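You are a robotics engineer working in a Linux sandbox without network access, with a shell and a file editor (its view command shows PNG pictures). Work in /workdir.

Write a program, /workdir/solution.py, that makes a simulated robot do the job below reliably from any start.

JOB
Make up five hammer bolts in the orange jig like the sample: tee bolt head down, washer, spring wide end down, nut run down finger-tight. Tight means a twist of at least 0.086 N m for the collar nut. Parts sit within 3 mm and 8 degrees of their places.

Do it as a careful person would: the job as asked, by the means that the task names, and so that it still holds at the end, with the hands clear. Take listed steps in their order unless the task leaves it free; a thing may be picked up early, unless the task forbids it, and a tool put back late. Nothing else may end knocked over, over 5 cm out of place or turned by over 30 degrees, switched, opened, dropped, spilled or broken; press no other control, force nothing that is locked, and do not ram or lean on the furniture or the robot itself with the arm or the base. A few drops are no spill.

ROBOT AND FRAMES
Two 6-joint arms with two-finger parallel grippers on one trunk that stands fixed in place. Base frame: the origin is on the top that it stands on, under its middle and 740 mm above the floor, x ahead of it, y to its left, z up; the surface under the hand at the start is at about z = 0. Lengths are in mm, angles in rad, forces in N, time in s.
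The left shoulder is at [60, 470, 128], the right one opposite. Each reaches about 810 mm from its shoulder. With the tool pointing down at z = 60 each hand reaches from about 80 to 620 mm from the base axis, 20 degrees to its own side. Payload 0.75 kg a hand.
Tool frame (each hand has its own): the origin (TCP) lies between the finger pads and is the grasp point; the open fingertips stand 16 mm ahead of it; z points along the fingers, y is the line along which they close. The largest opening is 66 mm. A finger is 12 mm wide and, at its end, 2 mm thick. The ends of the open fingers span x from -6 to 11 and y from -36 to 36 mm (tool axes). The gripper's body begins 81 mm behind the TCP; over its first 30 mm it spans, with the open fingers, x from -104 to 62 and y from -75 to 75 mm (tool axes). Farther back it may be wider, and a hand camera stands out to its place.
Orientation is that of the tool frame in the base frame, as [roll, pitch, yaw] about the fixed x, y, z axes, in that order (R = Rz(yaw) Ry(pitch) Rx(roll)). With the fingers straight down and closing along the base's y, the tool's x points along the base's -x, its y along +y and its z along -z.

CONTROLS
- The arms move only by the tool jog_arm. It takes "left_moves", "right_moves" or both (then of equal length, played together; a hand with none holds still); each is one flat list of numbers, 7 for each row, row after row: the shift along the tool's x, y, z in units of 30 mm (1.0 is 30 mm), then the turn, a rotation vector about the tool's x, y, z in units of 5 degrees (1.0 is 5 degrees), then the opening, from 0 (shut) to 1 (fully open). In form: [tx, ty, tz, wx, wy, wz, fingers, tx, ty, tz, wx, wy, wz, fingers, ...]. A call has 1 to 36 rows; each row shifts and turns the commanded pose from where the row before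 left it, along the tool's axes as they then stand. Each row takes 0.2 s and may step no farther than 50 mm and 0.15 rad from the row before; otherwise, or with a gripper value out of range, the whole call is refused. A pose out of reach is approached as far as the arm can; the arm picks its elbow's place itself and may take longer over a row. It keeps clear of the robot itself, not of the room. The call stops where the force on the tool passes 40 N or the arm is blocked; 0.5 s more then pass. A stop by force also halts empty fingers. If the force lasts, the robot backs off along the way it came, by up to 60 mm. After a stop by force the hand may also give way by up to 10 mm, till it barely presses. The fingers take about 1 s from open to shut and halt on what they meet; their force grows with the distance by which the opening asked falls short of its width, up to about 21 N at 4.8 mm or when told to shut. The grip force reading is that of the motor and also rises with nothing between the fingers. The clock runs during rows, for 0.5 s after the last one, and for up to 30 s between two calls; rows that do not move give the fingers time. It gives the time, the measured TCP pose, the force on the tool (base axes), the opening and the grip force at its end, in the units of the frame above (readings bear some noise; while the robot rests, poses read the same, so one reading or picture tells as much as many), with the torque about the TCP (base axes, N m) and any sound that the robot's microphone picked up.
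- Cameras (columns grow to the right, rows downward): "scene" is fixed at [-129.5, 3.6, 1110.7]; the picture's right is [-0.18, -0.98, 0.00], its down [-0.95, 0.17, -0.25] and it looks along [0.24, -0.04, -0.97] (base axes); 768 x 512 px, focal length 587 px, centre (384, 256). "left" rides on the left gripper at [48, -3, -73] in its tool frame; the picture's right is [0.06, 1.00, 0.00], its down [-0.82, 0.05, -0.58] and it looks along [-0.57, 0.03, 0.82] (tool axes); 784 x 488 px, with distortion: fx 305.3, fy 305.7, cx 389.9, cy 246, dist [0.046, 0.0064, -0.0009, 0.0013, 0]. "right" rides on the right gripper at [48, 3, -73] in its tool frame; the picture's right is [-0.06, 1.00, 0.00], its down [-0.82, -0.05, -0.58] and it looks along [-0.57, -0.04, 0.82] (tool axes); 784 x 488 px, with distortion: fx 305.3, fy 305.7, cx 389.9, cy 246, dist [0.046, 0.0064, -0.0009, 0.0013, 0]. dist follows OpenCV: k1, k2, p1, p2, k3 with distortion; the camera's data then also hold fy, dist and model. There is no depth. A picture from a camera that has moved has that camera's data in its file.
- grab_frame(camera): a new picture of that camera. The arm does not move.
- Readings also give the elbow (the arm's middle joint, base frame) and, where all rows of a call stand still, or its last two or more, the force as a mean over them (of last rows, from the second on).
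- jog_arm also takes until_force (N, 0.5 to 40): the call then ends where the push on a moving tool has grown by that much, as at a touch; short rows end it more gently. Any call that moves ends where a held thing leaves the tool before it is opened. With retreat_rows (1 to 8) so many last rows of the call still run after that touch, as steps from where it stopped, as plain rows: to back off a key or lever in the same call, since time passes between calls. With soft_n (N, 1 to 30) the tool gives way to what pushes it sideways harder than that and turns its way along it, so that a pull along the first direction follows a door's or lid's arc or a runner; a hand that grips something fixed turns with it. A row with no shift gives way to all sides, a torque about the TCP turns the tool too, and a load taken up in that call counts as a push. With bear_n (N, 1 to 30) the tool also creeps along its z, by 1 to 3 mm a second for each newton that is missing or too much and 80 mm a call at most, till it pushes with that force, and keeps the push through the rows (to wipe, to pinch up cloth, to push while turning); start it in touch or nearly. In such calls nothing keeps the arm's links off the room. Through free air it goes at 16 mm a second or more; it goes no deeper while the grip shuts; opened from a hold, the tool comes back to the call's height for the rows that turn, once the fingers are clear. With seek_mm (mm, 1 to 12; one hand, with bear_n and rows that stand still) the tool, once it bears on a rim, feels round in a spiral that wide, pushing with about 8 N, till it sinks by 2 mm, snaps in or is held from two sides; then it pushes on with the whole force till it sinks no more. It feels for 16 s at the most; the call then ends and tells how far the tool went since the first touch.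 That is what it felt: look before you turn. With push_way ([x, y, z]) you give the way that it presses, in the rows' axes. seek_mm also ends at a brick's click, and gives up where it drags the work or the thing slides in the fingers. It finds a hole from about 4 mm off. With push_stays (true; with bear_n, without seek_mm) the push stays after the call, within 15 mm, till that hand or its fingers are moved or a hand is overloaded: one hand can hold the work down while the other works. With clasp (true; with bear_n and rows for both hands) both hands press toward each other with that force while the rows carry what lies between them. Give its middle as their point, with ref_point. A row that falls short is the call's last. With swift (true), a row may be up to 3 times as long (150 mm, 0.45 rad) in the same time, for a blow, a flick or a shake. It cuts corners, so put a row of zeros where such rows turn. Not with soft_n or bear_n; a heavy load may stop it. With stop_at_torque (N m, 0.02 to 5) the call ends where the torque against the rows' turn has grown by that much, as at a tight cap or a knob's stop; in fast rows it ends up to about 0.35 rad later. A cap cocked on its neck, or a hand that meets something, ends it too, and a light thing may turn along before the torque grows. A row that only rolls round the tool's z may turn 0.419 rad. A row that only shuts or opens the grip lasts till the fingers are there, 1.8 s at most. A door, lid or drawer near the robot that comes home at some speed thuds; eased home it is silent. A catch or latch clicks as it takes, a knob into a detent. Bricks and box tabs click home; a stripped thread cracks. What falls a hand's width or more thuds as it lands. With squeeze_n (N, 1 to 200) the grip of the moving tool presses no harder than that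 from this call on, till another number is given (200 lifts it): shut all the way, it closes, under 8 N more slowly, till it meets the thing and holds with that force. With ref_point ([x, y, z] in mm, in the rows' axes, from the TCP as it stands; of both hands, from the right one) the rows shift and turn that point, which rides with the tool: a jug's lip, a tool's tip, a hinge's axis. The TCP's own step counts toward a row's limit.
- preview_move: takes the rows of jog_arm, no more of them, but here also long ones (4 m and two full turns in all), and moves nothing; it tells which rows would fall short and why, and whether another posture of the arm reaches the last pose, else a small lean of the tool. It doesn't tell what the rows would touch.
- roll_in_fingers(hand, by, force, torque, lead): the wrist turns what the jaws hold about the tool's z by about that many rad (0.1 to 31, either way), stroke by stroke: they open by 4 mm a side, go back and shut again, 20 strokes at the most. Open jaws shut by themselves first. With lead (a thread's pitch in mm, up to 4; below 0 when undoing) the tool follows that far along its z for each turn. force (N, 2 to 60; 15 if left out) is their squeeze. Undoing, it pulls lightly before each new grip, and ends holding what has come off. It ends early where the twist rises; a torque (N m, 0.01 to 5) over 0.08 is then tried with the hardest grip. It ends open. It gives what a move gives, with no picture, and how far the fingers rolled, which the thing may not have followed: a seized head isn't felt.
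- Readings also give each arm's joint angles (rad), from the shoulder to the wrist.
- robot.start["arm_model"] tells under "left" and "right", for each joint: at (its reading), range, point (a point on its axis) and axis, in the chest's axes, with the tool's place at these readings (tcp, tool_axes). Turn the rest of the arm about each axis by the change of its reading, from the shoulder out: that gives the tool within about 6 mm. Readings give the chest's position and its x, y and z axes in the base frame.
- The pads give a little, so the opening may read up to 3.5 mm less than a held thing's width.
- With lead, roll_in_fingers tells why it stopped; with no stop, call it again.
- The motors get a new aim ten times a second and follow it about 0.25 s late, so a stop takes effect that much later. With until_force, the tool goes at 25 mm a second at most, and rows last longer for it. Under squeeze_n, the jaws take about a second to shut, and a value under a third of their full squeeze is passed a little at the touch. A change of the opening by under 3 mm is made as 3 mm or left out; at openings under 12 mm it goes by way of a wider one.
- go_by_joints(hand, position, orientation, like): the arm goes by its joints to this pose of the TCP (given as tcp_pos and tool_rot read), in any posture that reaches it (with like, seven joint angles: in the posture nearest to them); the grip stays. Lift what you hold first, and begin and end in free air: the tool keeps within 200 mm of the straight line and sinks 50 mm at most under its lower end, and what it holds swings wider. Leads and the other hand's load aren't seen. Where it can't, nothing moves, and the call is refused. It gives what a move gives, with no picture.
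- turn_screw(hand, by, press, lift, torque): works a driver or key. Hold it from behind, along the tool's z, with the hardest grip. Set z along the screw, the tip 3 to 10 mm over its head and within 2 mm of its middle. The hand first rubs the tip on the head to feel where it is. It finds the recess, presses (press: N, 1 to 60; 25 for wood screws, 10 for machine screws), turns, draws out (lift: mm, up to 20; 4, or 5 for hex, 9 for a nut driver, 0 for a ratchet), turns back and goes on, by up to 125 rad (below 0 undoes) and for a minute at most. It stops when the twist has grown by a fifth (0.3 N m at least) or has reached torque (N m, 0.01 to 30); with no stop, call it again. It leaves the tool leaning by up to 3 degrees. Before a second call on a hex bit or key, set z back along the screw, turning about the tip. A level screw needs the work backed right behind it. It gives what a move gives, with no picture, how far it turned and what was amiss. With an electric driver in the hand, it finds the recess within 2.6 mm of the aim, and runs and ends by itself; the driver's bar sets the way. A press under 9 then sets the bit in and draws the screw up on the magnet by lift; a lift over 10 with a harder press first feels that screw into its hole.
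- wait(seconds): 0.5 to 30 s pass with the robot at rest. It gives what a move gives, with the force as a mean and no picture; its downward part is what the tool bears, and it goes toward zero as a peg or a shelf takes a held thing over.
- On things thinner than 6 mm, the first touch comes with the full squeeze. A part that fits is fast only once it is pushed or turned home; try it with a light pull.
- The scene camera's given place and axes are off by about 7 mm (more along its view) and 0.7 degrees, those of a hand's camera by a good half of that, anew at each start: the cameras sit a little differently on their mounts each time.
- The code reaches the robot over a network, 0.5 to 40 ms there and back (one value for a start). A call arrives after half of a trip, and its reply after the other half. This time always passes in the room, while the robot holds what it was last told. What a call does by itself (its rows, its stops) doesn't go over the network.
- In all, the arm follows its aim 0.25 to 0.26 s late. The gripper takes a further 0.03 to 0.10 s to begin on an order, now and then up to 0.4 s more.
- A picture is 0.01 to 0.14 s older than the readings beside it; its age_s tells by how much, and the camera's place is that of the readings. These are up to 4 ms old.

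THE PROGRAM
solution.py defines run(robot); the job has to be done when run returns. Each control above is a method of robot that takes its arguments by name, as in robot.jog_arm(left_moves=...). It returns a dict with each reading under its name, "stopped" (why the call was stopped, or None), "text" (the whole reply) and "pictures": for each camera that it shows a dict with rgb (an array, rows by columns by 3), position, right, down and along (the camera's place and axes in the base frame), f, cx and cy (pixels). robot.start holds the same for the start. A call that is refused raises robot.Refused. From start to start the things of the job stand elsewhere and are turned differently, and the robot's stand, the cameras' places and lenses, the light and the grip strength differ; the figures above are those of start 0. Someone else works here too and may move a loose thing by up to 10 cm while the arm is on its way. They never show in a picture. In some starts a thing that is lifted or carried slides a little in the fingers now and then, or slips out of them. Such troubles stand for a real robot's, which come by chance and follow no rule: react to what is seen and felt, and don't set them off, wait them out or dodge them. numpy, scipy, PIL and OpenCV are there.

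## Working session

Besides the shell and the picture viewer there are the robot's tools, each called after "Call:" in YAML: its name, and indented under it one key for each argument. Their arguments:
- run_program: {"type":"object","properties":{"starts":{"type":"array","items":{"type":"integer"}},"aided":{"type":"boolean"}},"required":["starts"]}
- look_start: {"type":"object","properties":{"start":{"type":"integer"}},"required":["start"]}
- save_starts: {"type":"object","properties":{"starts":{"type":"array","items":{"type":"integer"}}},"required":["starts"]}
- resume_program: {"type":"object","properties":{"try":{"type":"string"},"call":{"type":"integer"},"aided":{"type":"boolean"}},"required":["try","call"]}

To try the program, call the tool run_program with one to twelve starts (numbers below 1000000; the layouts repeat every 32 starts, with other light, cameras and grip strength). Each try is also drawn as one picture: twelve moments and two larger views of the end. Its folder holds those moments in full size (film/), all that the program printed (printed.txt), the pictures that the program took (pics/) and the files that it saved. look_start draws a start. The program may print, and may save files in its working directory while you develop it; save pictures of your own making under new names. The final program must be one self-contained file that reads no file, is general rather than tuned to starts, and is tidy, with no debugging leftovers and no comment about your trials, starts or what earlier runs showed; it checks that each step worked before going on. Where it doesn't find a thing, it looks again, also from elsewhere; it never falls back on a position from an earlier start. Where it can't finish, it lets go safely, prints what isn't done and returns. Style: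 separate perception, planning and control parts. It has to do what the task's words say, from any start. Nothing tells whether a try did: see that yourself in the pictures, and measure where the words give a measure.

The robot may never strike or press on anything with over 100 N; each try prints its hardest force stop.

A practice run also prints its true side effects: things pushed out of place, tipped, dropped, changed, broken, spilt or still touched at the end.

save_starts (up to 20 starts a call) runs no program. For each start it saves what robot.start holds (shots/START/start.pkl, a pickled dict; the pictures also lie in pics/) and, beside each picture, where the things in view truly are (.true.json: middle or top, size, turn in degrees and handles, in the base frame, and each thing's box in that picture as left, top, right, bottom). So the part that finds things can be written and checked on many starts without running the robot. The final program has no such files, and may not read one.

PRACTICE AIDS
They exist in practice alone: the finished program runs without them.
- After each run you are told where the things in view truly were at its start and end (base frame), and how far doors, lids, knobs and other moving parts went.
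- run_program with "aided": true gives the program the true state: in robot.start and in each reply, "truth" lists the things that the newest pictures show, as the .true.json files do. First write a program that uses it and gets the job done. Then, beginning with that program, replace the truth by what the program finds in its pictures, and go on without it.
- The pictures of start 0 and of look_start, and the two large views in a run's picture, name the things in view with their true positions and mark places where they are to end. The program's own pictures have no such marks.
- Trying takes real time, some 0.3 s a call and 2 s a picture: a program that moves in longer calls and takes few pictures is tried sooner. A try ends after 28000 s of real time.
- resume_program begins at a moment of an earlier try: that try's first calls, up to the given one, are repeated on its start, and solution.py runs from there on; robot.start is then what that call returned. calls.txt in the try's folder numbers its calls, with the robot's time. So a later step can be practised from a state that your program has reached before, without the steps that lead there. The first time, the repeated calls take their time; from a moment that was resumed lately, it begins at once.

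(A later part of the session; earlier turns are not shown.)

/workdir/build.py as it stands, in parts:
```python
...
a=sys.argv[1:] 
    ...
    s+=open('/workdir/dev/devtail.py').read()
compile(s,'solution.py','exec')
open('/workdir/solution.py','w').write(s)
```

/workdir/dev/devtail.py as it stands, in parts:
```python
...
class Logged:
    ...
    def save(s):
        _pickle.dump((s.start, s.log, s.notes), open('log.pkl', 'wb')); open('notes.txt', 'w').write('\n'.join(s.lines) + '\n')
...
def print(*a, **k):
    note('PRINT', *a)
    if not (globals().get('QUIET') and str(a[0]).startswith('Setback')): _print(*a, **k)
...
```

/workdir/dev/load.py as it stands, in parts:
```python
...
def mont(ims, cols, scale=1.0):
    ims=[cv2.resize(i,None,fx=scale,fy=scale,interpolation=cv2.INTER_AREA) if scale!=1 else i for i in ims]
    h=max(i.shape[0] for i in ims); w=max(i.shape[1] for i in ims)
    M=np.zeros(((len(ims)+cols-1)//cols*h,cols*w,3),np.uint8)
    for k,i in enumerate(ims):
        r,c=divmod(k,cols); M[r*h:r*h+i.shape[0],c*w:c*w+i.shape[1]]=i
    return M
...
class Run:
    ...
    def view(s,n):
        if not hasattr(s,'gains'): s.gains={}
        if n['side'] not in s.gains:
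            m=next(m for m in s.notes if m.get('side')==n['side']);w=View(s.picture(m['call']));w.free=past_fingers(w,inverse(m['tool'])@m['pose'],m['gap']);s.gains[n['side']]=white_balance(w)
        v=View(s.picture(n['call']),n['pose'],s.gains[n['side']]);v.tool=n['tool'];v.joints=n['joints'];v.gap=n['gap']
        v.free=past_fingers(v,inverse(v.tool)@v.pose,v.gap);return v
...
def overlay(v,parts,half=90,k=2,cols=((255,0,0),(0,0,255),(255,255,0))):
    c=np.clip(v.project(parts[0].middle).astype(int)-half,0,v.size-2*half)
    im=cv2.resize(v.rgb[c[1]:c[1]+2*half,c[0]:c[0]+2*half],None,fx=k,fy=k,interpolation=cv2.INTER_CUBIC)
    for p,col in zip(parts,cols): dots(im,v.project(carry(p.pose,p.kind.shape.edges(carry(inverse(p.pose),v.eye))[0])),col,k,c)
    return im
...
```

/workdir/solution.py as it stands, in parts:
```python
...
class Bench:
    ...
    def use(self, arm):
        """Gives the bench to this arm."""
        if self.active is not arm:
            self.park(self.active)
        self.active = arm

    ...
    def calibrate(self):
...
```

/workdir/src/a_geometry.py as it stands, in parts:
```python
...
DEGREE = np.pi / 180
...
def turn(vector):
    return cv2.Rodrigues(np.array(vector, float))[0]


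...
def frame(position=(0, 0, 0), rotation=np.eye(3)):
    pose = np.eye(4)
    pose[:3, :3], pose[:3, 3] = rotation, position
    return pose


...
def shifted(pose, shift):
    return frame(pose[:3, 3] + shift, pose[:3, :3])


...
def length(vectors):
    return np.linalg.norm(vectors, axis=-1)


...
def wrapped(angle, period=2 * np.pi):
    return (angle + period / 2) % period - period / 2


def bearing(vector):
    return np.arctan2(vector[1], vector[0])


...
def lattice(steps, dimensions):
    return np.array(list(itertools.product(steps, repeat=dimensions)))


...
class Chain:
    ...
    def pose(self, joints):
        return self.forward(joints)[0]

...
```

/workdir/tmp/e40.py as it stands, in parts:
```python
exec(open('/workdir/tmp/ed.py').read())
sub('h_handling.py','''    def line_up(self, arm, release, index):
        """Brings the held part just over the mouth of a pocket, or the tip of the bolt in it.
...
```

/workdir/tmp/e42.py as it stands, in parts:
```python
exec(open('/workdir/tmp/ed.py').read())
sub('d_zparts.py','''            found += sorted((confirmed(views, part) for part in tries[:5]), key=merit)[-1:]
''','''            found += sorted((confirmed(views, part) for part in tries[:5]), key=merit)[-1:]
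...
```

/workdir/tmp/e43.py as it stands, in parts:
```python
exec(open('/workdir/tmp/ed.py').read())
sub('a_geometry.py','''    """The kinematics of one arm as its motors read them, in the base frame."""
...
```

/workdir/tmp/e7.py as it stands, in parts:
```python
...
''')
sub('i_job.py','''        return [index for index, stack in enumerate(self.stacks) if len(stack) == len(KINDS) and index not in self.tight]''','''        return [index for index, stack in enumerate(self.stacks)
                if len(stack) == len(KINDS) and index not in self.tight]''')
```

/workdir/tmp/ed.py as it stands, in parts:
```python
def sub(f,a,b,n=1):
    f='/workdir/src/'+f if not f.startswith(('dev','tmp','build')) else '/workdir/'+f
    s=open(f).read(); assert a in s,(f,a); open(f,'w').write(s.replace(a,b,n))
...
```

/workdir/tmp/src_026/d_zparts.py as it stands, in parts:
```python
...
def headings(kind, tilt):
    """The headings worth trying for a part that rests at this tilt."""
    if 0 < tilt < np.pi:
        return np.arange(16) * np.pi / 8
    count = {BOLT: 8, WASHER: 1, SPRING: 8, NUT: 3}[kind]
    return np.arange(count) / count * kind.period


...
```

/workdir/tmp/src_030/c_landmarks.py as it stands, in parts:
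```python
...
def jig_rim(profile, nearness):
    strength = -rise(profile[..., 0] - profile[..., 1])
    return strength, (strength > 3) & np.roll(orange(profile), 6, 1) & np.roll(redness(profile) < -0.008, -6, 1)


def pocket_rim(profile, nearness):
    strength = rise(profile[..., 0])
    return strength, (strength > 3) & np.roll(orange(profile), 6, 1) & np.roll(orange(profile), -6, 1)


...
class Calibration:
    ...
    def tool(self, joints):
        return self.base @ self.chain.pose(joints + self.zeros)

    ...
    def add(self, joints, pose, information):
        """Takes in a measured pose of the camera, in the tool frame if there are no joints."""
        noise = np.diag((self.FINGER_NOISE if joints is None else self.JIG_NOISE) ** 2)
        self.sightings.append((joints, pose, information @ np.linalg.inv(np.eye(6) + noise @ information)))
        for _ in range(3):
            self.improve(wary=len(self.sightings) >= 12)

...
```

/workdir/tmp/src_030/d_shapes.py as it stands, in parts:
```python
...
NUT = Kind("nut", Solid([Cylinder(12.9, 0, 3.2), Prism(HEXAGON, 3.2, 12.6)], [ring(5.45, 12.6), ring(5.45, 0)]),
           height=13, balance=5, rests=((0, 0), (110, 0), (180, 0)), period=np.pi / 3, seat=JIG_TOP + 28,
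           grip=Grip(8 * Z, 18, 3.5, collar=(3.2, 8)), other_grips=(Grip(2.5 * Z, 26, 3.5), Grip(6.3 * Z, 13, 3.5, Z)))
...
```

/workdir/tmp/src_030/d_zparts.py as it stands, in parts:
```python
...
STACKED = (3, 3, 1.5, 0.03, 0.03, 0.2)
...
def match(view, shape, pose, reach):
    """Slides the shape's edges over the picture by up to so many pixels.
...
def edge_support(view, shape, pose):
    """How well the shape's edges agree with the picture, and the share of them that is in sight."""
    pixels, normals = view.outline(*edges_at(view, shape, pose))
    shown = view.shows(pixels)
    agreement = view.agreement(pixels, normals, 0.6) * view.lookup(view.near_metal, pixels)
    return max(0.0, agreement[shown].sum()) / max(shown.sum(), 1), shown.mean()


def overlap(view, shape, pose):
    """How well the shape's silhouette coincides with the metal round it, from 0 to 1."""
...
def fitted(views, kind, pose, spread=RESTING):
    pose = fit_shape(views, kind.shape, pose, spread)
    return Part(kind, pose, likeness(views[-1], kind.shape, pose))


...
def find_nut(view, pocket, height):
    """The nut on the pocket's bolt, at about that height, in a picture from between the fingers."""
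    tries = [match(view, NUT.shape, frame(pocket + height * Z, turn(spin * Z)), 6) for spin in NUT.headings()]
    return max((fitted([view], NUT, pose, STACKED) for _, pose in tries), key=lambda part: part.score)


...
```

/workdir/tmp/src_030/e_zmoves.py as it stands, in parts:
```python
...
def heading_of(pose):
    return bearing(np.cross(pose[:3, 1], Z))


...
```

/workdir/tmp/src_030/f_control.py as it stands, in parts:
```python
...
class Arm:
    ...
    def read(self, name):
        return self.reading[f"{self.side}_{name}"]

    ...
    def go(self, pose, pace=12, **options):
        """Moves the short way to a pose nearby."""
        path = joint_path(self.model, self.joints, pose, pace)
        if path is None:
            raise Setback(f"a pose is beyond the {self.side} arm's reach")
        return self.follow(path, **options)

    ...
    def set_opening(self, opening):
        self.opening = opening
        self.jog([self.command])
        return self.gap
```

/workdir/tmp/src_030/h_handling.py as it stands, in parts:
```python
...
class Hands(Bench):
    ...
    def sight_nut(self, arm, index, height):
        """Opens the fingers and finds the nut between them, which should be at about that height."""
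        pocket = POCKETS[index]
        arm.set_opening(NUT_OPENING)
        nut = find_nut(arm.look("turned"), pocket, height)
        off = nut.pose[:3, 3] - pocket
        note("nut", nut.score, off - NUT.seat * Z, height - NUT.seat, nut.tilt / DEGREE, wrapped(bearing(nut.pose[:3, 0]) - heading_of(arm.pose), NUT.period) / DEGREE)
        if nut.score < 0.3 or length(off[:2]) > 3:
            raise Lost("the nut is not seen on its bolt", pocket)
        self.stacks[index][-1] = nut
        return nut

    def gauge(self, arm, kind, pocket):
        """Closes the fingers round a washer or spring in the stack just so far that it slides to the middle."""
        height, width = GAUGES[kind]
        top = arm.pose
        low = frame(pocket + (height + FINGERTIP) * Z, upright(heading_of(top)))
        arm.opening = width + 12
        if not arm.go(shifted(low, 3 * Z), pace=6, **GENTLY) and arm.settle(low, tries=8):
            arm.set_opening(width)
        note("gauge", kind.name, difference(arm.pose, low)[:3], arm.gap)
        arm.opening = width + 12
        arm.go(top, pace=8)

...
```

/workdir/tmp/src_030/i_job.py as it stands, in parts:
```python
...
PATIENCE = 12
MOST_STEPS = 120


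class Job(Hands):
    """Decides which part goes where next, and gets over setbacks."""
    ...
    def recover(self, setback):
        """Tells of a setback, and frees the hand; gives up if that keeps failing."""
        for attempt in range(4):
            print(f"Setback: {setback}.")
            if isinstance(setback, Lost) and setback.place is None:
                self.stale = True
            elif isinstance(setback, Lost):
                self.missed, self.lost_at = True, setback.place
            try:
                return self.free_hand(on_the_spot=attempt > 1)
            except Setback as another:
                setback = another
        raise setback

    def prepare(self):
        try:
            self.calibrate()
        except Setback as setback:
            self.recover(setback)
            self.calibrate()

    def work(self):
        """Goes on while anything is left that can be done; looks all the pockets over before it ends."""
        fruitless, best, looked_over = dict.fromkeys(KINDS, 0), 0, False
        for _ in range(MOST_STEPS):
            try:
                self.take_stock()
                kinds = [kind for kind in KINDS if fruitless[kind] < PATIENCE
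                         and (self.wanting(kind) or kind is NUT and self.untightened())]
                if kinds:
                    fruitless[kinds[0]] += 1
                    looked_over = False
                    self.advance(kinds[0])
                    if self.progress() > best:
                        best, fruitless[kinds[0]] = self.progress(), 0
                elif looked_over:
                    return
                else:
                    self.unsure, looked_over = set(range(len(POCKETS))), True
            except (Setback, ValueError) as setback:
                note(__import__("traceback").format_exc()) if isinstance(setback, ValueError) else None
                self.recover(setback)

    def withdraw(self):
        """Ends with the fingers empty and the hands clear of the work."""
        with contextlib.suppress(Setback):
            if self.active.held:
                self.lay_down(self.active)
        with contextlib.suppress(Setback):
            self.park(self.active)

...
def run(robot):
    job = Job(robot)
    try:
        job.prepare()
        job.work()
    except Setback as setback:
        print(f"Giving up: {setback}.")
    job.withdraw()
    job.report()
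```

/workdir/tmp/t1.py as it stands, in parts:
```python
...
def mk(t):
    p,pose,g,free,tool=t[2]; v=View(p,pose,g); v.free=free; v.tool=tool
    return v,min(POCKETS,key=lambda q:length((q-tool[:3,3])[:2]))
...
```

View /workdir/tmp/a.png

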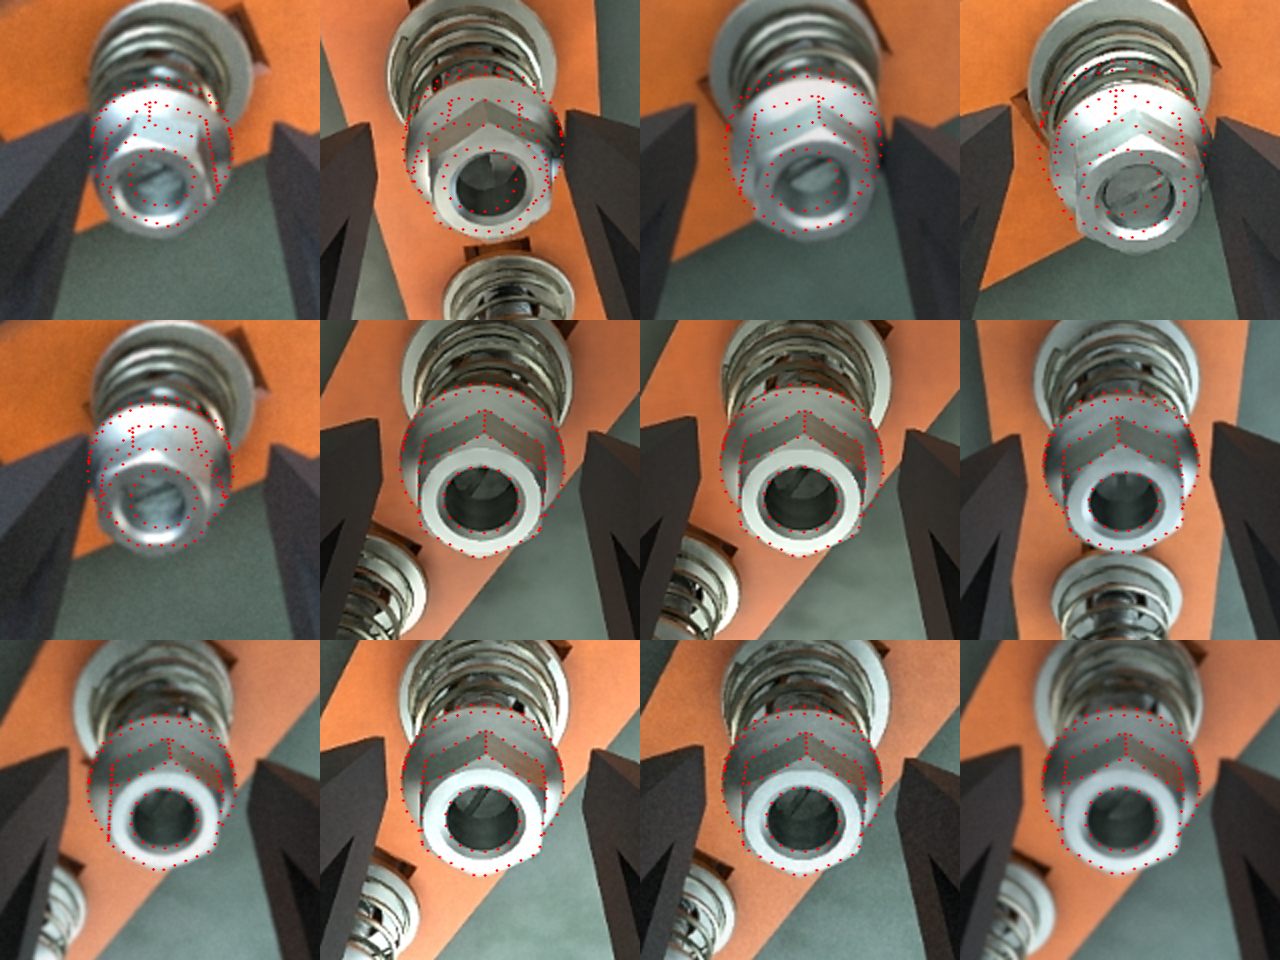

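```bash
cd /workdir && cat > tmp/e44.py <<'EOF'
exec(open('/workdir/tmp/ed.py').read())
sub('d_zparts.py','''    tries = [match(view, NUT.shape, frame(pocket + height * Z, turn(spin * Z)), 6) for spin in NUT.headings()]
    return max((fitted([view], NUT, pose, STACKED) for _, pose in tries), key=lambda part: part.score)
''','''    poses = [match(view, NUT.shape, frame(pocket + height * Z, turn(spin * Z)), 6)[1] for spin in NUT.headings()]
    poses += [frame(pocket + (height + up) * Z, turn(heading_of(view.tool) * Z)) for up in (-1.5, 0, 1.5, 3)]
    return max((fitted([view], NUT, pose, STACKED) for pose in poses), key=lambda part: part.score)
''')
sub('h_handling.py','''        arm.opening = width + 12
        arm.go(top, pace=8)''','''        arm.set_opening(width + 12)
        arm.go(top, pace=8)''')
EOF
python3 tmp/e44.py; cat > tmp/t2.py <<'EOF'
exec(open('/workdir/tmp/t1.py').read().split('if __name__')[0])
ch=0;n=0
for t in sorted([t for t in T if t[2]],key=lambda t:t[3]):
    v,pk=mk(t); p=find_nut(v,pk,NUT.seat+t[5]); off=p.pose[:3,3]-pk-NUT.seat*Z; n+=1
    sp=wrapped(bearing(p.pose[:3,0])-heading_of(v.tool),NUT.period)/DEGREE
    if length(off-t[4])>0.7 or abs(sp-t[6])>3 or p.score<0.42: print(t[0],t[1],t[3:],'->',round(p.score,2),off,round(sp,1))
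print(n)
EOF
python3 tmp/t2.py
```

```text
030_start126 1087 (0.32, (1.2, 1.8, 5.2), 4.22, -28.18) -> 0.32 [0.09 3.12 2.45] 14.1
030_start130 759 (0.34, (3.2, 1.4, 8.1), 8.28, 24.15) -> 0.35 [3.21 1.46 8.11] 24.4
030_start152 1035 (0.34, (-1.4, -1.4, 6.2), 7.62, -23.69) -> 0.34 [-1.39 -1.46  6.12] -9.6
029_start120 1035 (0.36, (1.2, -2.9, 4.3), 3.15, -22.54) -> 0.36 [ 1.21 -2.59  3.01] 8.3
030_start126 1093 (0.36, (1.9, 2.2, 4.4), 3.4, 29.14) -> 0.36 [1.78 2.18 4.33] -29.6
030_start151 1142 (0.42, (-0.1, 0.4, 9.0), 8.71, -0.39) -> 0.42 [-0.13  0.39  9.  ] -0.4
029_start132 1091 (0.52, (0.1, 1.0, -0.2), 0.0, 5.2) -> 0.52 [ 0.36  0.18 -0.87] 3.5
029_start114 1078 (0.53, (1.1, -0.9, 7.6), 7.45, 0.22) -> 0.54 [ 0.39 -0.41  7.04] 0.5
030_start131 1009 (0.53, (1.4, -0.6, 1.0), 0.0, 0.6) -> 0.53 [ 0.84 -0.33  0.49] 0.4
030_start152 929 (0.53, (0.5, -0.8, 3.7), 3.89, -0.23) -> 0.54 [-0.36 -0.43  3.16] -0.5
030_start152 936 (0.54, (1.1, -0.8, 3.0), 2.35, 0.85) -> 0.55 [-0.38 -0.2   1.88] 0.8
029_start114 901 (0.55, (-0.1, 0.7, 0.2), 0.0, 2.66) -> 0.56 [-0.08 -0.02  0.44] 2.8
030_start153 1081 (0.55, (1.6, -1.2, 3.5), 2.45, 1.59) -> 0.56 [0.43 0.02 1.82] 0.9
030_start128 958 (0.56, (0.8, -0.5, 2.1), 1.39, 0.94) -> 0.57 [-0.07 -0.05  1.42] 0.7
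116
```

```bash
cd /workdir && cat > tmp/t3.py <<'EOF'
exec(open('/workdir/tmp/t1.py').read().split('if __name__')[0])
ims=[]
for t in sorted([t for t in T if t[2]],key=lambda t:t[3])[:8]:
    v,pk=mk(t); h=NUT.seat+t[5]; res=[]
    for dx,dy,dz in itertools.product((-4,-2,0,2,4),(-4,-2,0,2,4),(0,)):
        res.append((fitted([v],NUT,frame(pk+[dx,dy,h+dz],turn(heading_of(v.tool)*Z)),STACKED),(dx,dy)))
    p,s=max(res,key=lambda r:r[0].score)
    sp=lambda p: round(wrapped(bearing(p.pose[:3,0])-heading_of(v.tool),NUT.period)/DEGREE,1)
    print(t[0],t[1],t[3:],'->',round(p.score,2),p.pose[:3,3]-pk-NUT.seat*Z,sp(p),s,'tool',v.tool[:3,3]-pk,'edge',round(edge_support(v,NUT.shape,p.pose)[0],2),round(overlap(v,NUT.shape,p.pose),2))
    q=find_nut(v,pk,h); print('     old edge',round(edge_support(v,NUT.shape,q.pose)[0],2),round(overlap(v,NUT.shape,q.pose),2))
    ims.append(overlay(v,[p],half=80,k=2))
save(mont(ims,4))
print(NUT.headings(), NUT.period)
EOF
python3 tmp/t3.py
```

```text
030_start126 1087 (0.32, (1.2, 1.8, 5.2), 4.22, -28.18) -> 0.41 [0.72 3.11 6.36] 4.1 (0, 4) tool [-0.56 -0.03 77.1 ] edge 0.37 0.67
     old edge 0.26 0.63
030_start130 759 (0.34, (3.2, 1.4, 8.1), 8.28, 24.15) -> 0.46 [3.41 0.24 8.24] 0.8 (4, 0) tool [ 0.28 -0.59 78.33] edge 0.64 0.58
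     old edge 0.35 0.58
030_start152 1035 (0.34, (-1.4, -1.4, 6.2), 7.62, -23.69) -> 0.53 [-2.11 -2.19  8.58] -0.6 (-2, -2) tool [-0.82  0.37 78.85] edge 0.65 0.66
     old edge 0.31 0.6
029_start120 1035 (0.36, (1.2, -2.9, 4.3), 3.15, -22.54) -> 0.55 [-2.19 -2.23  3.23] 0.7 (-2, -2) tool [-0.15  0.09 73.57] edge 0.58 0.72
     old edge 0.31 0.64
030_start126 1093 (0.36, (1.9, 2.2, 4.4), 3.4, 29.14) -> 0.46 [2.09 2.25 5.88] 0.4 (0, 4) tool [-0.19 -0.16 76.57] edge 0.48 0.67
     old edge 0.32 0.64
029_start119 959 (0.42, (-0.1, -0.7, 9.7), 9.4, 0.25) -> 0.42 [-0.29 -0.44  9.85] 0.2 (0, 0) tool [ 0.25 -1.02 81.88] edge 0.77 0.48
     old edge 0.77 0.48
029_start119 1101 (0.42, (0.1, 0.4, 10.1), 9.6, 0.03) -> 0.43 [ 0.09  0.47 10.06] -0.0 (0, 0) tool [-0.04  0.42 82.87] edge 0.75 0.49
     old edge 0.75 0.49
029_start121 840 (0.42, (0.6, 0.6, 8.2), 8.28, 1.71) -> 0.43 [0.64 0.17 7.93] 0.9 (0, 0) tool [-0.05 -0.12 78.38] edge 0.69 0.52
     old edge 0.69 0.52
[0.   0.35 0.7 ] 1.0471975511965976
```

```bash
cd /workdir && cat > tmp/e45.py <<'EOF'
exec(open('/workdir/tmp/ed.py').read())
sub('d_zparts.py','''    poses += [frame(pocket + (height + up) * Z, turn(heading_of(view.tool) * Z)) for up in (-1.5, 0, 1.5, 3)]
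''','''    square = frame(pocket + height * Z, turn(heading_of(view.tool) * Z))
    poses += [shifted(square, shift) for shift in lattice((-3, 0, 3), 2) @ square[:3, :2].T]
''')
sub('h_handling.py','''if nut.score < 0.3 or length(off[:2]) > 3:''','''if nut.score < 0.3 or length(off[:2]) > 5:''')
EOF
python3 tmp/e45.py; python3 tmp/t2.py; cat > tmp/t4.py <<'EOF'
exec(open('/workdir/tmp/t1.py').read().split('if __name__')[0])
o=np.array([[length(t[4][:2]),t[5]] for t in T])
print(np.percentile(o[:,0],[50,90,99,100]), np.percentile(o[o[:,1]<0.01,0],[50,90,99,100]))
EOF
python3 tmp/t4.py
```

```text
030_start126 1087 (0.32, (1.2, 1.8, 5.2), 4.22, -28.18) -> 0.4 [0.84 3.11 6.58] 0.4
030_start130 759 (0.34, (3.2, 1.4, 8.1), 8.28, 24.15) -> 0.47 [3.23 0.44 8.46] -0.1
030_start152 1035 (0.34, (-1.4, -1.4, 6.2), 7.62, -23.69) -> 0.53 [-1.98 -2.27  8.65] -0.5
029_start120 1035 (0.36, (1.2, -2.9, 4.3), 3.15, -22.54) -> 0.56 [-1.84 -2.56  3.8 ] 1.2
030_start126 1093 (0.36, (1.9, 2.2, 4.4), 3.4, 29.14) -> 0.51 [2.18 2.17 6.33] 0.4
030_start151 1142 (0.42, (-0.1, 0.4, 9.0), 8.71, -0.39) -> 0.42 [-0.13  0.39  9.  ] -0.4
029_start132 1044 (0.44, (-2.0, -1.9, 5.5), 5.6, -3.08) -> 0.48 [-1.8  -2.04  5.8 ] 0.2
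030_start152 929 (0.53, (0.5, -0.8, 3.7), 3.89, -0.23) -> 0.54 [-0.36 -0.43  3.16] -0.5
030_start152 936 (0.54, (1.1, -0.8, 3.0), 2.35, 0.85) -> 0.55 [-0.38 -0.2   1.88] 0.8
029_start114 901 (0.55, (-0.1, 0.7, 0.2), 0.0, 2.66) -> 0.56 [-0.08 -0.02  0.44] 2.8
030_start128 958 (0.56, (0.8, -0.5, 2.1), 1.39, 0.94) -> 0.57 [-0.07 -0.05  1.42] 0.7
116
[0.63 1.2  2.28 3.49] [0.5  0.94 1.63 1.73]
```

```bash
cd /workdir && python3 build.py final && python3 - <<'EOF'
import ast,re,collections
s=open('solution.py').read(); t=ast.parse(s)
words=collections.Counter(re.findall(r'[A-Za-z_]\w*',re.sub(r'"""[\s\S]*?"""|#.*','',s)))
names=set()
for n in ast.walk(t):
    if isinstance(n,(ast.FunctionDef,ast.ClassDef)): names.add(n.name)
    elif isinstance(n,ast.Name) and isinstance(n.ctx,ast.Store): names.add(n.id)
    elif isinstance(n,ast.Attribute) and isinstance(n.ctx,ast.Store): names.add(n.attr)
    elif isinstance(n,ast.alias): names.add(n.asname or n.name)
    elif isinstance(n,ast.arg): names.add(n.arg)
print('once:',[n for n in names if words[n]<2])
for f in ast.walk(t):
    if isinstance(f,ast.FunctionDef):
        loads={n.id for n in ast.walk(f) if isinstance(n,ast.Name) and isinstance(n.ctx,ast.Load)}
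        st={n.id for n in ast.walk(f) if isinstance(n,ast.Name) and isinstance(n.ctx,ast.Store)}|{a.arg for a in f.args.args}
        u=st-loads-{'_','self'}
        if u: print(f.name,u)
top=collections.Counter(n.name for n in t.body if isinstance(n,(ast.FunctionDef,ast.ClassDef)))
print([k for k,v in top.items() if v>1], len(s.split('\n')), max(map(len,s.split('\n'))), re.findall(r'open\(|import os|pickle|truth',s))
EOF
sed -n 1,30p solution.py; sed -n '1,/^class Calibration/p' src/c_landmarks.py; cat src/d_shapes.py
```

```text
once: []
jig_rim {'nearness'}
pocket_rim {'nearness'}
edges {'eye'}
edges {'eye'}
[] 2607 120 []
import contextlib
import copy
import itertools
import re
from dataclasses import dataclass, field, replace
from functools import cache, cached_property

import cv2
import numpy as np
from scipy import ndimage
from scipy.spatial.transform import Rotation

# =============================================================================
# Geometry
# =============================================================================

X, Y, Z = np.eye(3)
POINTING_DOWN = np.diag([-1.0, 1.0, -1.0])
DEGREE = np.pi / 180
POSE_STEPS = np.array([0.01] * 3 + [1e-4] * 3)


def turn(vector):
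    return cv2.Rodrigues(np.array(vector, float))[0]


def turn_vector(rotation):
    return Rotation.from_matrix(rotation).as_rotvec()




# =============================================================================
# Perception: the jig, the fingers and the arms' true geometry
#
# The world frame lies on the table under the jig's middle, y along the jig.
# =============================================================================

JIG_HALF = np.array([28.2, 175.3])
JIG_TOP = 24.6
POCKET_HALF = np.array([6.5, 17.7])
POCKET_MOUTH = 22.4
POCKET_FLOOR = 14.0
POCKETS = np.outer(np.arange(-2, 3), 64 * Y)


def rectangle(middle, half, heights, spacing):
    """The sides at +x, +y, -x and -y, each at its own height, with outward normals."""
    corners = np.array([[1, -1], [1, 1], [-1, 1], [-1, -1], [1, -1]]) * half + middle[:2]
    return joined(segment([*a, z], [*b, z], int(length(b - a) / spacing))
                  for a, b, z in zip(corners, corners[1:], heights))


def jig_rim(profile, nearness):
    strength = -rise(profile[..., 0] - profile[..., 1])
    return strength, (strength > 3) & np.roll(orange(profile), 6, 1) & np.roll(redness(profile) < -0.008, -6, 1)


def pocket_rim(profile, nearness):
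    strength = rise(profile[..., 0])
    return strength, (strength > 3) & np.roll(orange(profile), 6, 1) & np.roll(orange(profile), -6, 1)


def orange_patch(view):
    """The pose and the length of the largest orange patch before the robot, or None."""
    mask = orange(view.colour) & view.free
    count, labels = cv2.connectedComponents(mask.astype(np.uint8))
    best, best_area = None, 2000
    for label in np.flatnonzero(np.bincount(labels.ravel(), minlength=count)[1:] > 150) + 1:
        points = view.on_level(np.argwhere(labels == label)[:, ::-1], 0.8 * JIG_TOP)[:, :2]
        corners = cv2.boxPoints(cv2.minAreaRect(points.astype(np.float32))).astype(float)
        across, along = sorted(np.diff(corners[:3], axis=0), key=length)
        middle, area = corners.mean(0), length(across) * length(along)
        if area > best_area and length(across) < 100 and 0 < middle[0] < 650 and abs(middle[1]) < 450:
            heading = wrapped(bearing(along) - np.pi / 2, np.pi)
            best, best_area = (frame([*middle, 0], turn(heading * Z)), length(along)), area
    return best


def fit_jig(view, empty_pockets, reach):
    """The camera's pose by the jig's edges and the information on it, or None."""
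    sides = np.r_[view.eye[:2], -view.eye[:2]] > np.tile(JIG_HALF, 2)
    rims = [(rectangle(np.zeros(3), JIG_HALF, np.where(sides, 0, JIG_TOP), 5.5), jig_rim)]
    if len(empty_pockets):
        pockets = joined(rectangle(p, POCKET_HALF, [POCKET_MOUTH] * 4, 3.2) for p in empty_pockets)
        rims.append((pockets, pocket_rim))
    step = np.zeros(6)
    for radius in [r for r in (45, 30, 20, 12, 6) if r <= reach] + [3, 3]:
        found = []
        for (points, tangents), judge in rims:
            pixels, normals = view.outline(points, tangents, nudged(view.pose, step))
            edges, seen = view.trace(pixels, normals, radius, judge)
            found.append((points[seen], edges[seen], normals[seen]))
        points, edges, normals = joined(found)
        if len(points) < 25:
            return None
        step, miss, information = fit_edges(
            lambda x: ((view.project(points, nudged(view.pose, x)) - edges) * normals).sum(1),
            step, POSE_STEPS, [30] * 3 + [0.15] * 3, max(radius / 4, 0.5), rounds=5)
    return (nudged(view.pose, step), information) if np.median(abs(miss)) < 0.4 else None


def finger_corners(opening, side):
    """The outline of a finger in the tool frame: down the pad, across the tip and up the back."""
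    pad = opening / 2
    return np.array([[-10.9, pad + 0.9, -32], [-2.4, pad + 0.9, 17.9], [7.9, pad + 0.9, 17.8],
                     [9.6, pad + 0.8, 14], [16.1, pad + 12.2, -16]]) * [1, side, 1]


def finger_edges(opening):
    """The fingers' edges, running so that their normals in the picture point outward."""
    pieces = []
    for side in (-1, 1):
        corners = finger_corners(opening, side)
        pieces += [segment(*corners[i:i + 2][::-side], count) for i, count in ((0, 30), (1, 8), (3, 24))]
    return joined(pieces)


def past_fingers(view, camera, opening):
    """The part of a hand camera's picture that the fingers leave free."""
    fingers = np.zeros(view.rgb.shape[:2], np.uint8)
    for side in (-1, 1):
        corners = finger_corners(opening, side)
        outline = view.project(np.vstack([corners[0] + 0.5 * (corners[0] - corners[1]), corners]), camera)
        knee = view.project(corners[4] + 0.7 * (corners[4] - corners[3]), camera)
        far = view.centre[0] + side * 3000
        polygon = np.vstack([outline, knee, [far, knee[1] - 60], [far, 3000]])
        cv2.fillPoly(fingers, [np.rint(polygon).astype(np.int32)], 1)
    return ~widened(fingers, 3)


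def fit_fingers(view, camera, opening):
    """The camera's pose in the tool frame by the fingers' edges and the information on it, or None."""
    view = View(view.picture, gains=view.gains)
    points, tangents = finger_edges(opening)
    shifts = lattice(np.arange(-11.0, 12), 3)
    pixels, normals = view.project(points - shifts[:, None], camera), view.outline(points, tangents, camera)[1]
    table = np.clip(greenness(view.colour) / 0.05, 0, 1)
    contrast = view.lookup(table, pixels + 4 * normals) - view.lookup(table, pixels - 4 * normals)
    camera = shifted(camera, shifts[(view.agreement(pixels, normals, 3) + contrast).mean(1).argmax()])
    step = np.zeros(6)
    for radius in (6, 3, 3):
        pixels, normals = view.outline(points, tangents, nudged(camera, step))
        edges, seen = view.trace(pixels, normals, radius, any_edge)
        step, miss, information = fit_edges(
            lambda x: ((view.project(points, nudged(camera, x)) - edges) * normals).sum(1)[seen],
            step, POSE_STEPS, [5] * 3 + [0.3 * DEGREE] * 3, max(radius / 4, 0.5))
    good = seen.mean() > 0.5 and np.median(abs(miss)) < 0.6
    return (nudged(camera, step), information) if good else None


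def cross_matrix(vector):
    return np.cross(np.eye(3), vector)


class Calibration:


# =============================================================================
# Perception: the shapes of the parts
#
# A part's frame lies in the middle of its underside, z along its axis.
# =============================================================================

EDGE_SPACING = 2.0
FINE_BITS = 4
SLACK = 16.0
FAINT, DISCERNIBLE, CLEAR, SURE = 0.2, 0.27, 0.36, 0.5


def ring(radius, height):
    return circle(radius, height, int(2 * np.pi * radius / EDGE_SPACING))


def line(start, end):
    return segment(start, end, max(1, round(length(np.subtract(end, start)) / EDGE_SPACING)))


class Prism:
    """A convex piece of a part, with an outline that runs counter-clockwise."""

    def __init__(self, outline, low, high):
        self.low, self.high = low, high
        self.outline = np.array(outline, float)
        sides = unit(np.roll(self.outline, -1, 0) - self.outline)
        outward = np.c_[sides[:, 1], -sides[:, 0], np.zeros(len(sides))]
        self.normals = np.vstack([outward, Z, -Z])
        self.offsets = np.r_[(outward[:, :2] * self.outline).sum(1), high, -low]
        self.sharp = self.outline[(sides * np.roll(sides, 1, 0)).sum(1) < 0.7]
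        self.corners = np.vstack([np.c_[self.outline, np.full(len(sides), z)] for z in (low, high)])

    @cached_property
    def fixed_edges(self):
        rims = [line([*a, z], [*b, z]) for z in (self.low, self.high)
                for a, b in zip(self.outline, np.roll(self.outline, -1, 0))]
        return joined(rims + [line([*a, self.low], [*a, self.high]) for a in self.sharp])

    def edges(self, eye):
        return self.fixed_edges

    def hides(self, points, eye):
        room = self.offsets - 0.1 - points @ self.normals.T
        rate = (eye - points) @ self.normals.T + 1e-9
        enters = np.where(rate < 0, room / rate, 0).max(1)
        leaves = np.where(rate > 0, room / rate, 1).min(1)
        return np.maximum(enters, 0) < leaves


class Cylinder(Prism):
    def __init__(self, radius, low, high):
        super().__init__(circle(radius, 0, 20)[0][:, :2], low, high)
        self.radius = radius

    @cached_property
    def fixed_edges(self):
        return joined(ring(self.radius, z) for z in (self.low, self.high))

    def edges(self, eye):
        half = np.arccos(min(1.0, self.radius / max(length(eye[:2]), 1e-6)))
        feet = [self.radius * toward(bearing(eye) + angle) for angle in (half, -half)]
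        return joined([self.fixed_edges] + [line(p + self.low * Z, p + self.high * Z) for p in feet])


class Solid:
    """A part made of convex pieces, with marks such as the rims of a bore."""

    def __init__(self, pieces, marks, hole=None):
        self.pieces, self.marks, self.hole = pieces, joined(marks), hole
        self.corners = np.vstack([piece.corners for piece in pieces])

    def edges(self, eye):
        points, tangents = joined([piece.edges(eye) for piece in self.pieces] + [self.marks])
        seen = ~np.any([piece.hides(points, eye) for piece in self.pieces], axis=0)
        return points[seen], tangents[seen]

    def paint(self, canvas, project):
        for piece in self.pieces:
            cv2.fillConvexPoly(canvas, cv2.convexHull(project(piece.corners)), 1, shift=FINE_BITS)
        if self.hole is not None:
            cv2.fillPoly(canvas, [project(self.hole)], 0, shift=FINE_BITS)


class Coil:
    """A conical spring whose wire lies flat for half a turn at either end."""

    def __init__(self, wide, narrow, height, wire, turns):
        self.wire = wire
        wound = np.linspace(0, turns, int(24 * turns))
        radii, angles = np.linspace(wide, narrow, len(wound)), 2 * np.pi * wound
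        heights = np.interp(wound, [0.5, turns - 0.5], [wire, height - wire])
        self.points = np.c_[radii * np.cos(angles), radii * np.sin(angles), heights]
        self.tangents = unit(np.gradient(self.points, axis=0))
        self.corners = np.vstack([circle(wide + wire, 0, 20)[0], circle(narrow + wire, height, 20)[0]])
        self.pieces = [self]

    def edges(self, eye):
        aside = self.wire * unit(np.cross(self.tangents, eye - self.points))
        return np.vstack([self.points + aside, self.points - aside]), np.vstack([self.tangents] * 2)

    def paint(self, canvas, project):
        scale = length(np.ptp(project(self.corners), axis=0)) / 2 ** FINE_BITS / 50
        cv2.polylines(canvas, [project(self.points)], False, 1, max(1, round(2.2 * self.wire * scale)), shift=FINE_BITS)


class TeeHead(Prism):
    """A bolt's head, rounded at two corners. From above its flanks mirror the ground and don't show."""

    def __init__(self, half_length, half_width, rounding, height):
        arc = circle(rounding, 0, 5, -np.pi / 2, 0)[0][:, :2] + [half_length - rounding, rounding - half_width]
        half = np.vstack([arc, [half_length, half_width]])
        super().__init__(np.vstack([half, -half]), 0, height)

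    def edges(self, eye):
        points, tangents = self.fixed_edges
        shown = points[:, 2] > (self.high - 0.1 if unit(eye)[2] > 0.5 else -1)
        return points[shown], tangents[shown]


@dataclass(frozen=True, eq=False)
class Grip:
    """A way to grip a part.

    point, width: where on the part the pads belong, and how wide it is there.
    bite: how far the fingertips reach past the point.
    line: the line of closing, unless any across the part's axis will do.
    collar: the height of a collar below the point, and how much wider it is."""

    point: np.ndarray
    width: float
    bite: float
    line: np.ndarray = None
    collar: tuple = (0, 0)


@dataclass(frozen=True, eq=False)
class Kind:
    """A kind of part.

    balance: the height of its centre of mass.
    rests: the ways in which it can lie still, upright first: the tilt of its axis and its turn about that, in degrees.
    period: the turn about its axis after which it looks the same, 0 if it is round.
    seat: the height of its underside in the finished hammer bolt.
    grip, other_grips: how it is gripped when it stands upright, and otherwise, the best first."""

    name: str
    shape: object
    height: float
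    balance: float
    rests: tuple
    period: float
    seat: float
    grip: Grip
    other_grips: tuple

    def headings(self, tilt=0):
        """The headings worth trying for it when it rests at this tilt."""
        if 0 < tilt < 180:
            return np.arange(16) * np.pi / 8
        count = max(1, min(8, round(self.period / (20 * DEGREE))))
        return np.arange(count) / count * self.period

    def resting(self, rest, place):
        """Its poses, at every heading, when it rests in that way with its middle over a place on a support."""
        attitude = turn(rest[0] * DEGREE * X) @ turn(rest[1] * DEGREE * Z)
        middle, lowest = attitude @ (self.height / 2 * Z), (self.shape.corners @ attitude[2]).min()
        lying = frame(-np.array([middle[0], middle[1], lowest]), attitude)
        return [frame(place, turn(heading * Z)) @ lying for heading in self.headings(rest[0])]


BOLT = Kind("bolt", Solid([TeeHead(17, 6, 5, 10), Cylinder(5.75, 10, 51.6)], [ring(4.9, 52)]),
            height=52, balance=18.4, rests=((0, 0), (90, 0), (106, 90)), period=np.pi, seat=POCKET_FLOOR,
            grip=Grip(43 * Z, 12, 9),
            other_grips=(Grip(40 * Z, 12, 9), Grip(22 * Z, 12, 9), Grip(5 * Z + 13 * X, 12, 9, Y),
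                         Grip(5 * Z - 13 * X, 12, 9, Y), Grip(5 * Z, 34, 9, X), Grip(26 * Z, 52, 9, Z)))
WASHER = Kind("washer", Solid([Cylinder(17.9, 0, 4)], [ring(8.45, 4)], hole=ring(8.45, 4)[0]),
              height=4, balance=2, rests=((0, 0),), period=0, seat=JIG_TOP,
              grip=Grip(2 * Z, 36, 5), other_grips=(Grip(2 * Z, 36, 5), Grip(2 * Z, 4, 5, Z)))
SPRING = Kind("spring", Coil(15.1, 10.8, 24, 0.95, 4.75),
              height=24, balance=11, rests=((0, 0), (99, 0), (180, 0)), period=2 * np.pi, seat=JIG_TOP + 4,
              grip=Grip(9 * Z, 30, 3), other_grips=(Grip(9 * Z, 30, 3), Grip(12 * Z, 24, 12, Z)))
HEXAGON = [10.3 * toward(corner * np.pi / 3)[:2] for corner in range(6)]
NUT = Kind("nut", Solid([Cylinder(12.9, 0, 3.2), Prism(HEXAGON, 3.2, 12.6)], [ring(5.45, 12.6), ring(5.45, 0)]),
           height=13, balance=5, rests=((0, 0), (110, 0), (180, 0)), period=np.pi / 3, seat=JIG_TOP + 28,
           grip=Grip(8 * Z, 18, 3.5, collar=(3.2, 8)), other_grips=(Grip(2.5 * Z, 26, 3.5), Grip(6.3 * Z, 13, 3.5, Z)))
KINDS = (BOLT, WASHER, SPRING, NUT)


@dataclass(eq=False)
class Part:
    """A part as it was seen; a tumbled one was found close up, and may lie in any way."""

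    kind: Kind
    pose: np.ndarray
    score: float = 0.0
    imprint: object = None
    tumbled: bool = False

    def at(self, pose):
        return replace(self, pose=pose)

    @property
    def middle(self):
        return carry(self.pose, self.kind.height / 2 * Z)

    @property
    def tilt(self):
        return np.arccos(np.clip(self.pose[2, 2], -1, 1))

    @property
    def upright(self):
        return self.tilt < 0.15

    @property
    def lying(self):
        return 0.15 <= self.tilt < np.pi - 0.15

    @property
    def credible(self):
        return self.tumbled or self.score > CLEAR

    @property
    def slack(self):
        """How much wider than the part the fingers open; less where it has tumbled, maybe into a corner."""
        return SLACK - 6 * self.tumbled

    @property
    def floor(self):
        return carry(self.pose, self.kind.shape.corners)[:, 2].min()
```

```bash
cd /workdir && cat > tmp/e46.py <<'EOF'
exec(open('/workdir/tmp/ed.py').read())
f='i_job.py'
sub(f,'''MOST_STEPS = 120
''','''MOST_STEPS = 120
# A fit raises ValueError if a picture shows nothing that it can use.
MISHAPS = (Setback, ValueError)
''')
sub(f,'''            self.calibrate()
        except Setback as setback:''','''            self.calibrate()
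        except MISHAPS as setback:''')
sub(f,'except (Setback, ValueError) as setback:','except MISHAPS as setback:')
sub(f,'''            except Setback as another:''','''            except MISHAPS as another:''')
sub(f,'''        job.work()
    except Setback as setback:''','''        job.work()
    except MISHAPS as setback:''')
sub(f,'contextlib.suppress(Setback)','contextlib.suppress(*MISHAPS)',2)
sub('c_landmarks.py','def jig_rim(profile, nearness)','def jig_rim(profile, _nearness)')
sub('c_landmarks.py','def pocket_rim(profile, nearness)','def pocket_rim(profile, _nearness)')
EOF
python3 tmp/e46.py && python3 build.py final && rm -rf tmp/src_031 && cp -r src tmp/src_031 && cp solution.py tmp/final_031.py && tail -75 solution.py && grep -n "#" solution.py | grep -v "===="
```

```text
        if self.missed:
            self.missed = False
            self.stale |= self.study(self.lost_at) is None
        if self.stale:
            self.survey()

    def recover(self, setback):
        """Tells of a setback, and frees the hand; gives up if that keeps failing."""
        for attempt in range(4):
            print(f"Setback: {setback}.")
            if isinstance(setback, Lost) and setback.place is None:
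                self.stale = True
            elif isinstance(setback, Lost):
                self.missed, self.lost_at = True, setback.place
            try:
                return self.free_hand(on_the_spot=attempt > 1)
            except MISHAPS as another:
                setback = another
        raise setback

    def prepare(self):
        try:
            self.calibrate()
        except MISHAPS as setback:
            self.recover(setback)
            self.calibrate()

    def work(self):
        """Goes on while anything is left that can be done; looks all the pockets over before it ends."""
        fruitless, best, looked_over = dict.fromkeys(KINDS, 0), 0, False
        for _ in range(MOST_STEPS):
            try:
                self.take_stock()
                kinds = [kind for kind in KINDS if fruitless[kind] < PATIENCE
                         and (self.wanting(kind) or kind is NUT and self.untightened())]
                if kinds:
                    fruitless[kinds[0]] += 1
                    looked_over = False
                    self.advance(kinds[0])
                    if self.progress() > best:
                        best, fruitless[kinds[0]] = self.progress(), 0
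                elif looked_over:
                    return
                else:
                    self.unsure, looked_over = set(range(len(POCKETS))), True
            except MISHAPS as setback:
                self.recover(setback)

    def withdraw(self):
        """Ends with the fingers empty and the hands clear of the work."""
        with contextlib.suppress(*MISHAPS):
            if self.active.held:
                self.lay_down(self.active)
        with contextlib.suppress(*MISHAPS):
            self.park(self.active)

    def report(self):
        for index, stack in enumerate(self.stacks):
            if len(stack) < len(KINDS):
                print(f"Not done: pocket {index + 1} lacks its {', '.join(kind.name for kind in KINDS[len(stack):])}.")
            elif index not in self.tight:
                print(f"Not done: the nut in pocket {index + 1} is not tight.")
        if len(self.tight) == len(POCKETS):
            print("All five hammer bolts are made up.")


def run(robot):
    job = Job(robot)
    try:
        job.prepare()
        job.work()
    except MISHAPS as setback:
        print(f"Giving up: {setback}.")
    job.withdraw()
    job.report()
14:# Geometry
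149:# Perception: pictures and edges
360:# Perception: the jig, the fingers and the arms' true geometry
361:#
362:# The world frame lies on the table under the jig's middle, y along the jig.
576:# Perception: the shapes of the parts
577:#
578:# A part's frame lies in the middle of its underside, z along its axis.
808:# Perception: the racks and the sample's stand
901:# Perception: finding the parts
1238:# Planning: reach, clearance and paths
1425:# Planning: how to take a part and how to set it down
1656:# Control: one arm
1905:# Control: getting to know the bench
1908:# Views of the jig: distance along it, range, heading and, to calibrate, the leans along and across it.
1914:# Views of one half of the bench: the place in the base frame, and the lean.
2142:# Control: handling the parts
2148:# To centre a part in the stack: the height of the fingertips, and the opening that just fits it there.
2432:# The job
2437:# A fit raises ValueError if a picture shows nothing that it can use.
```

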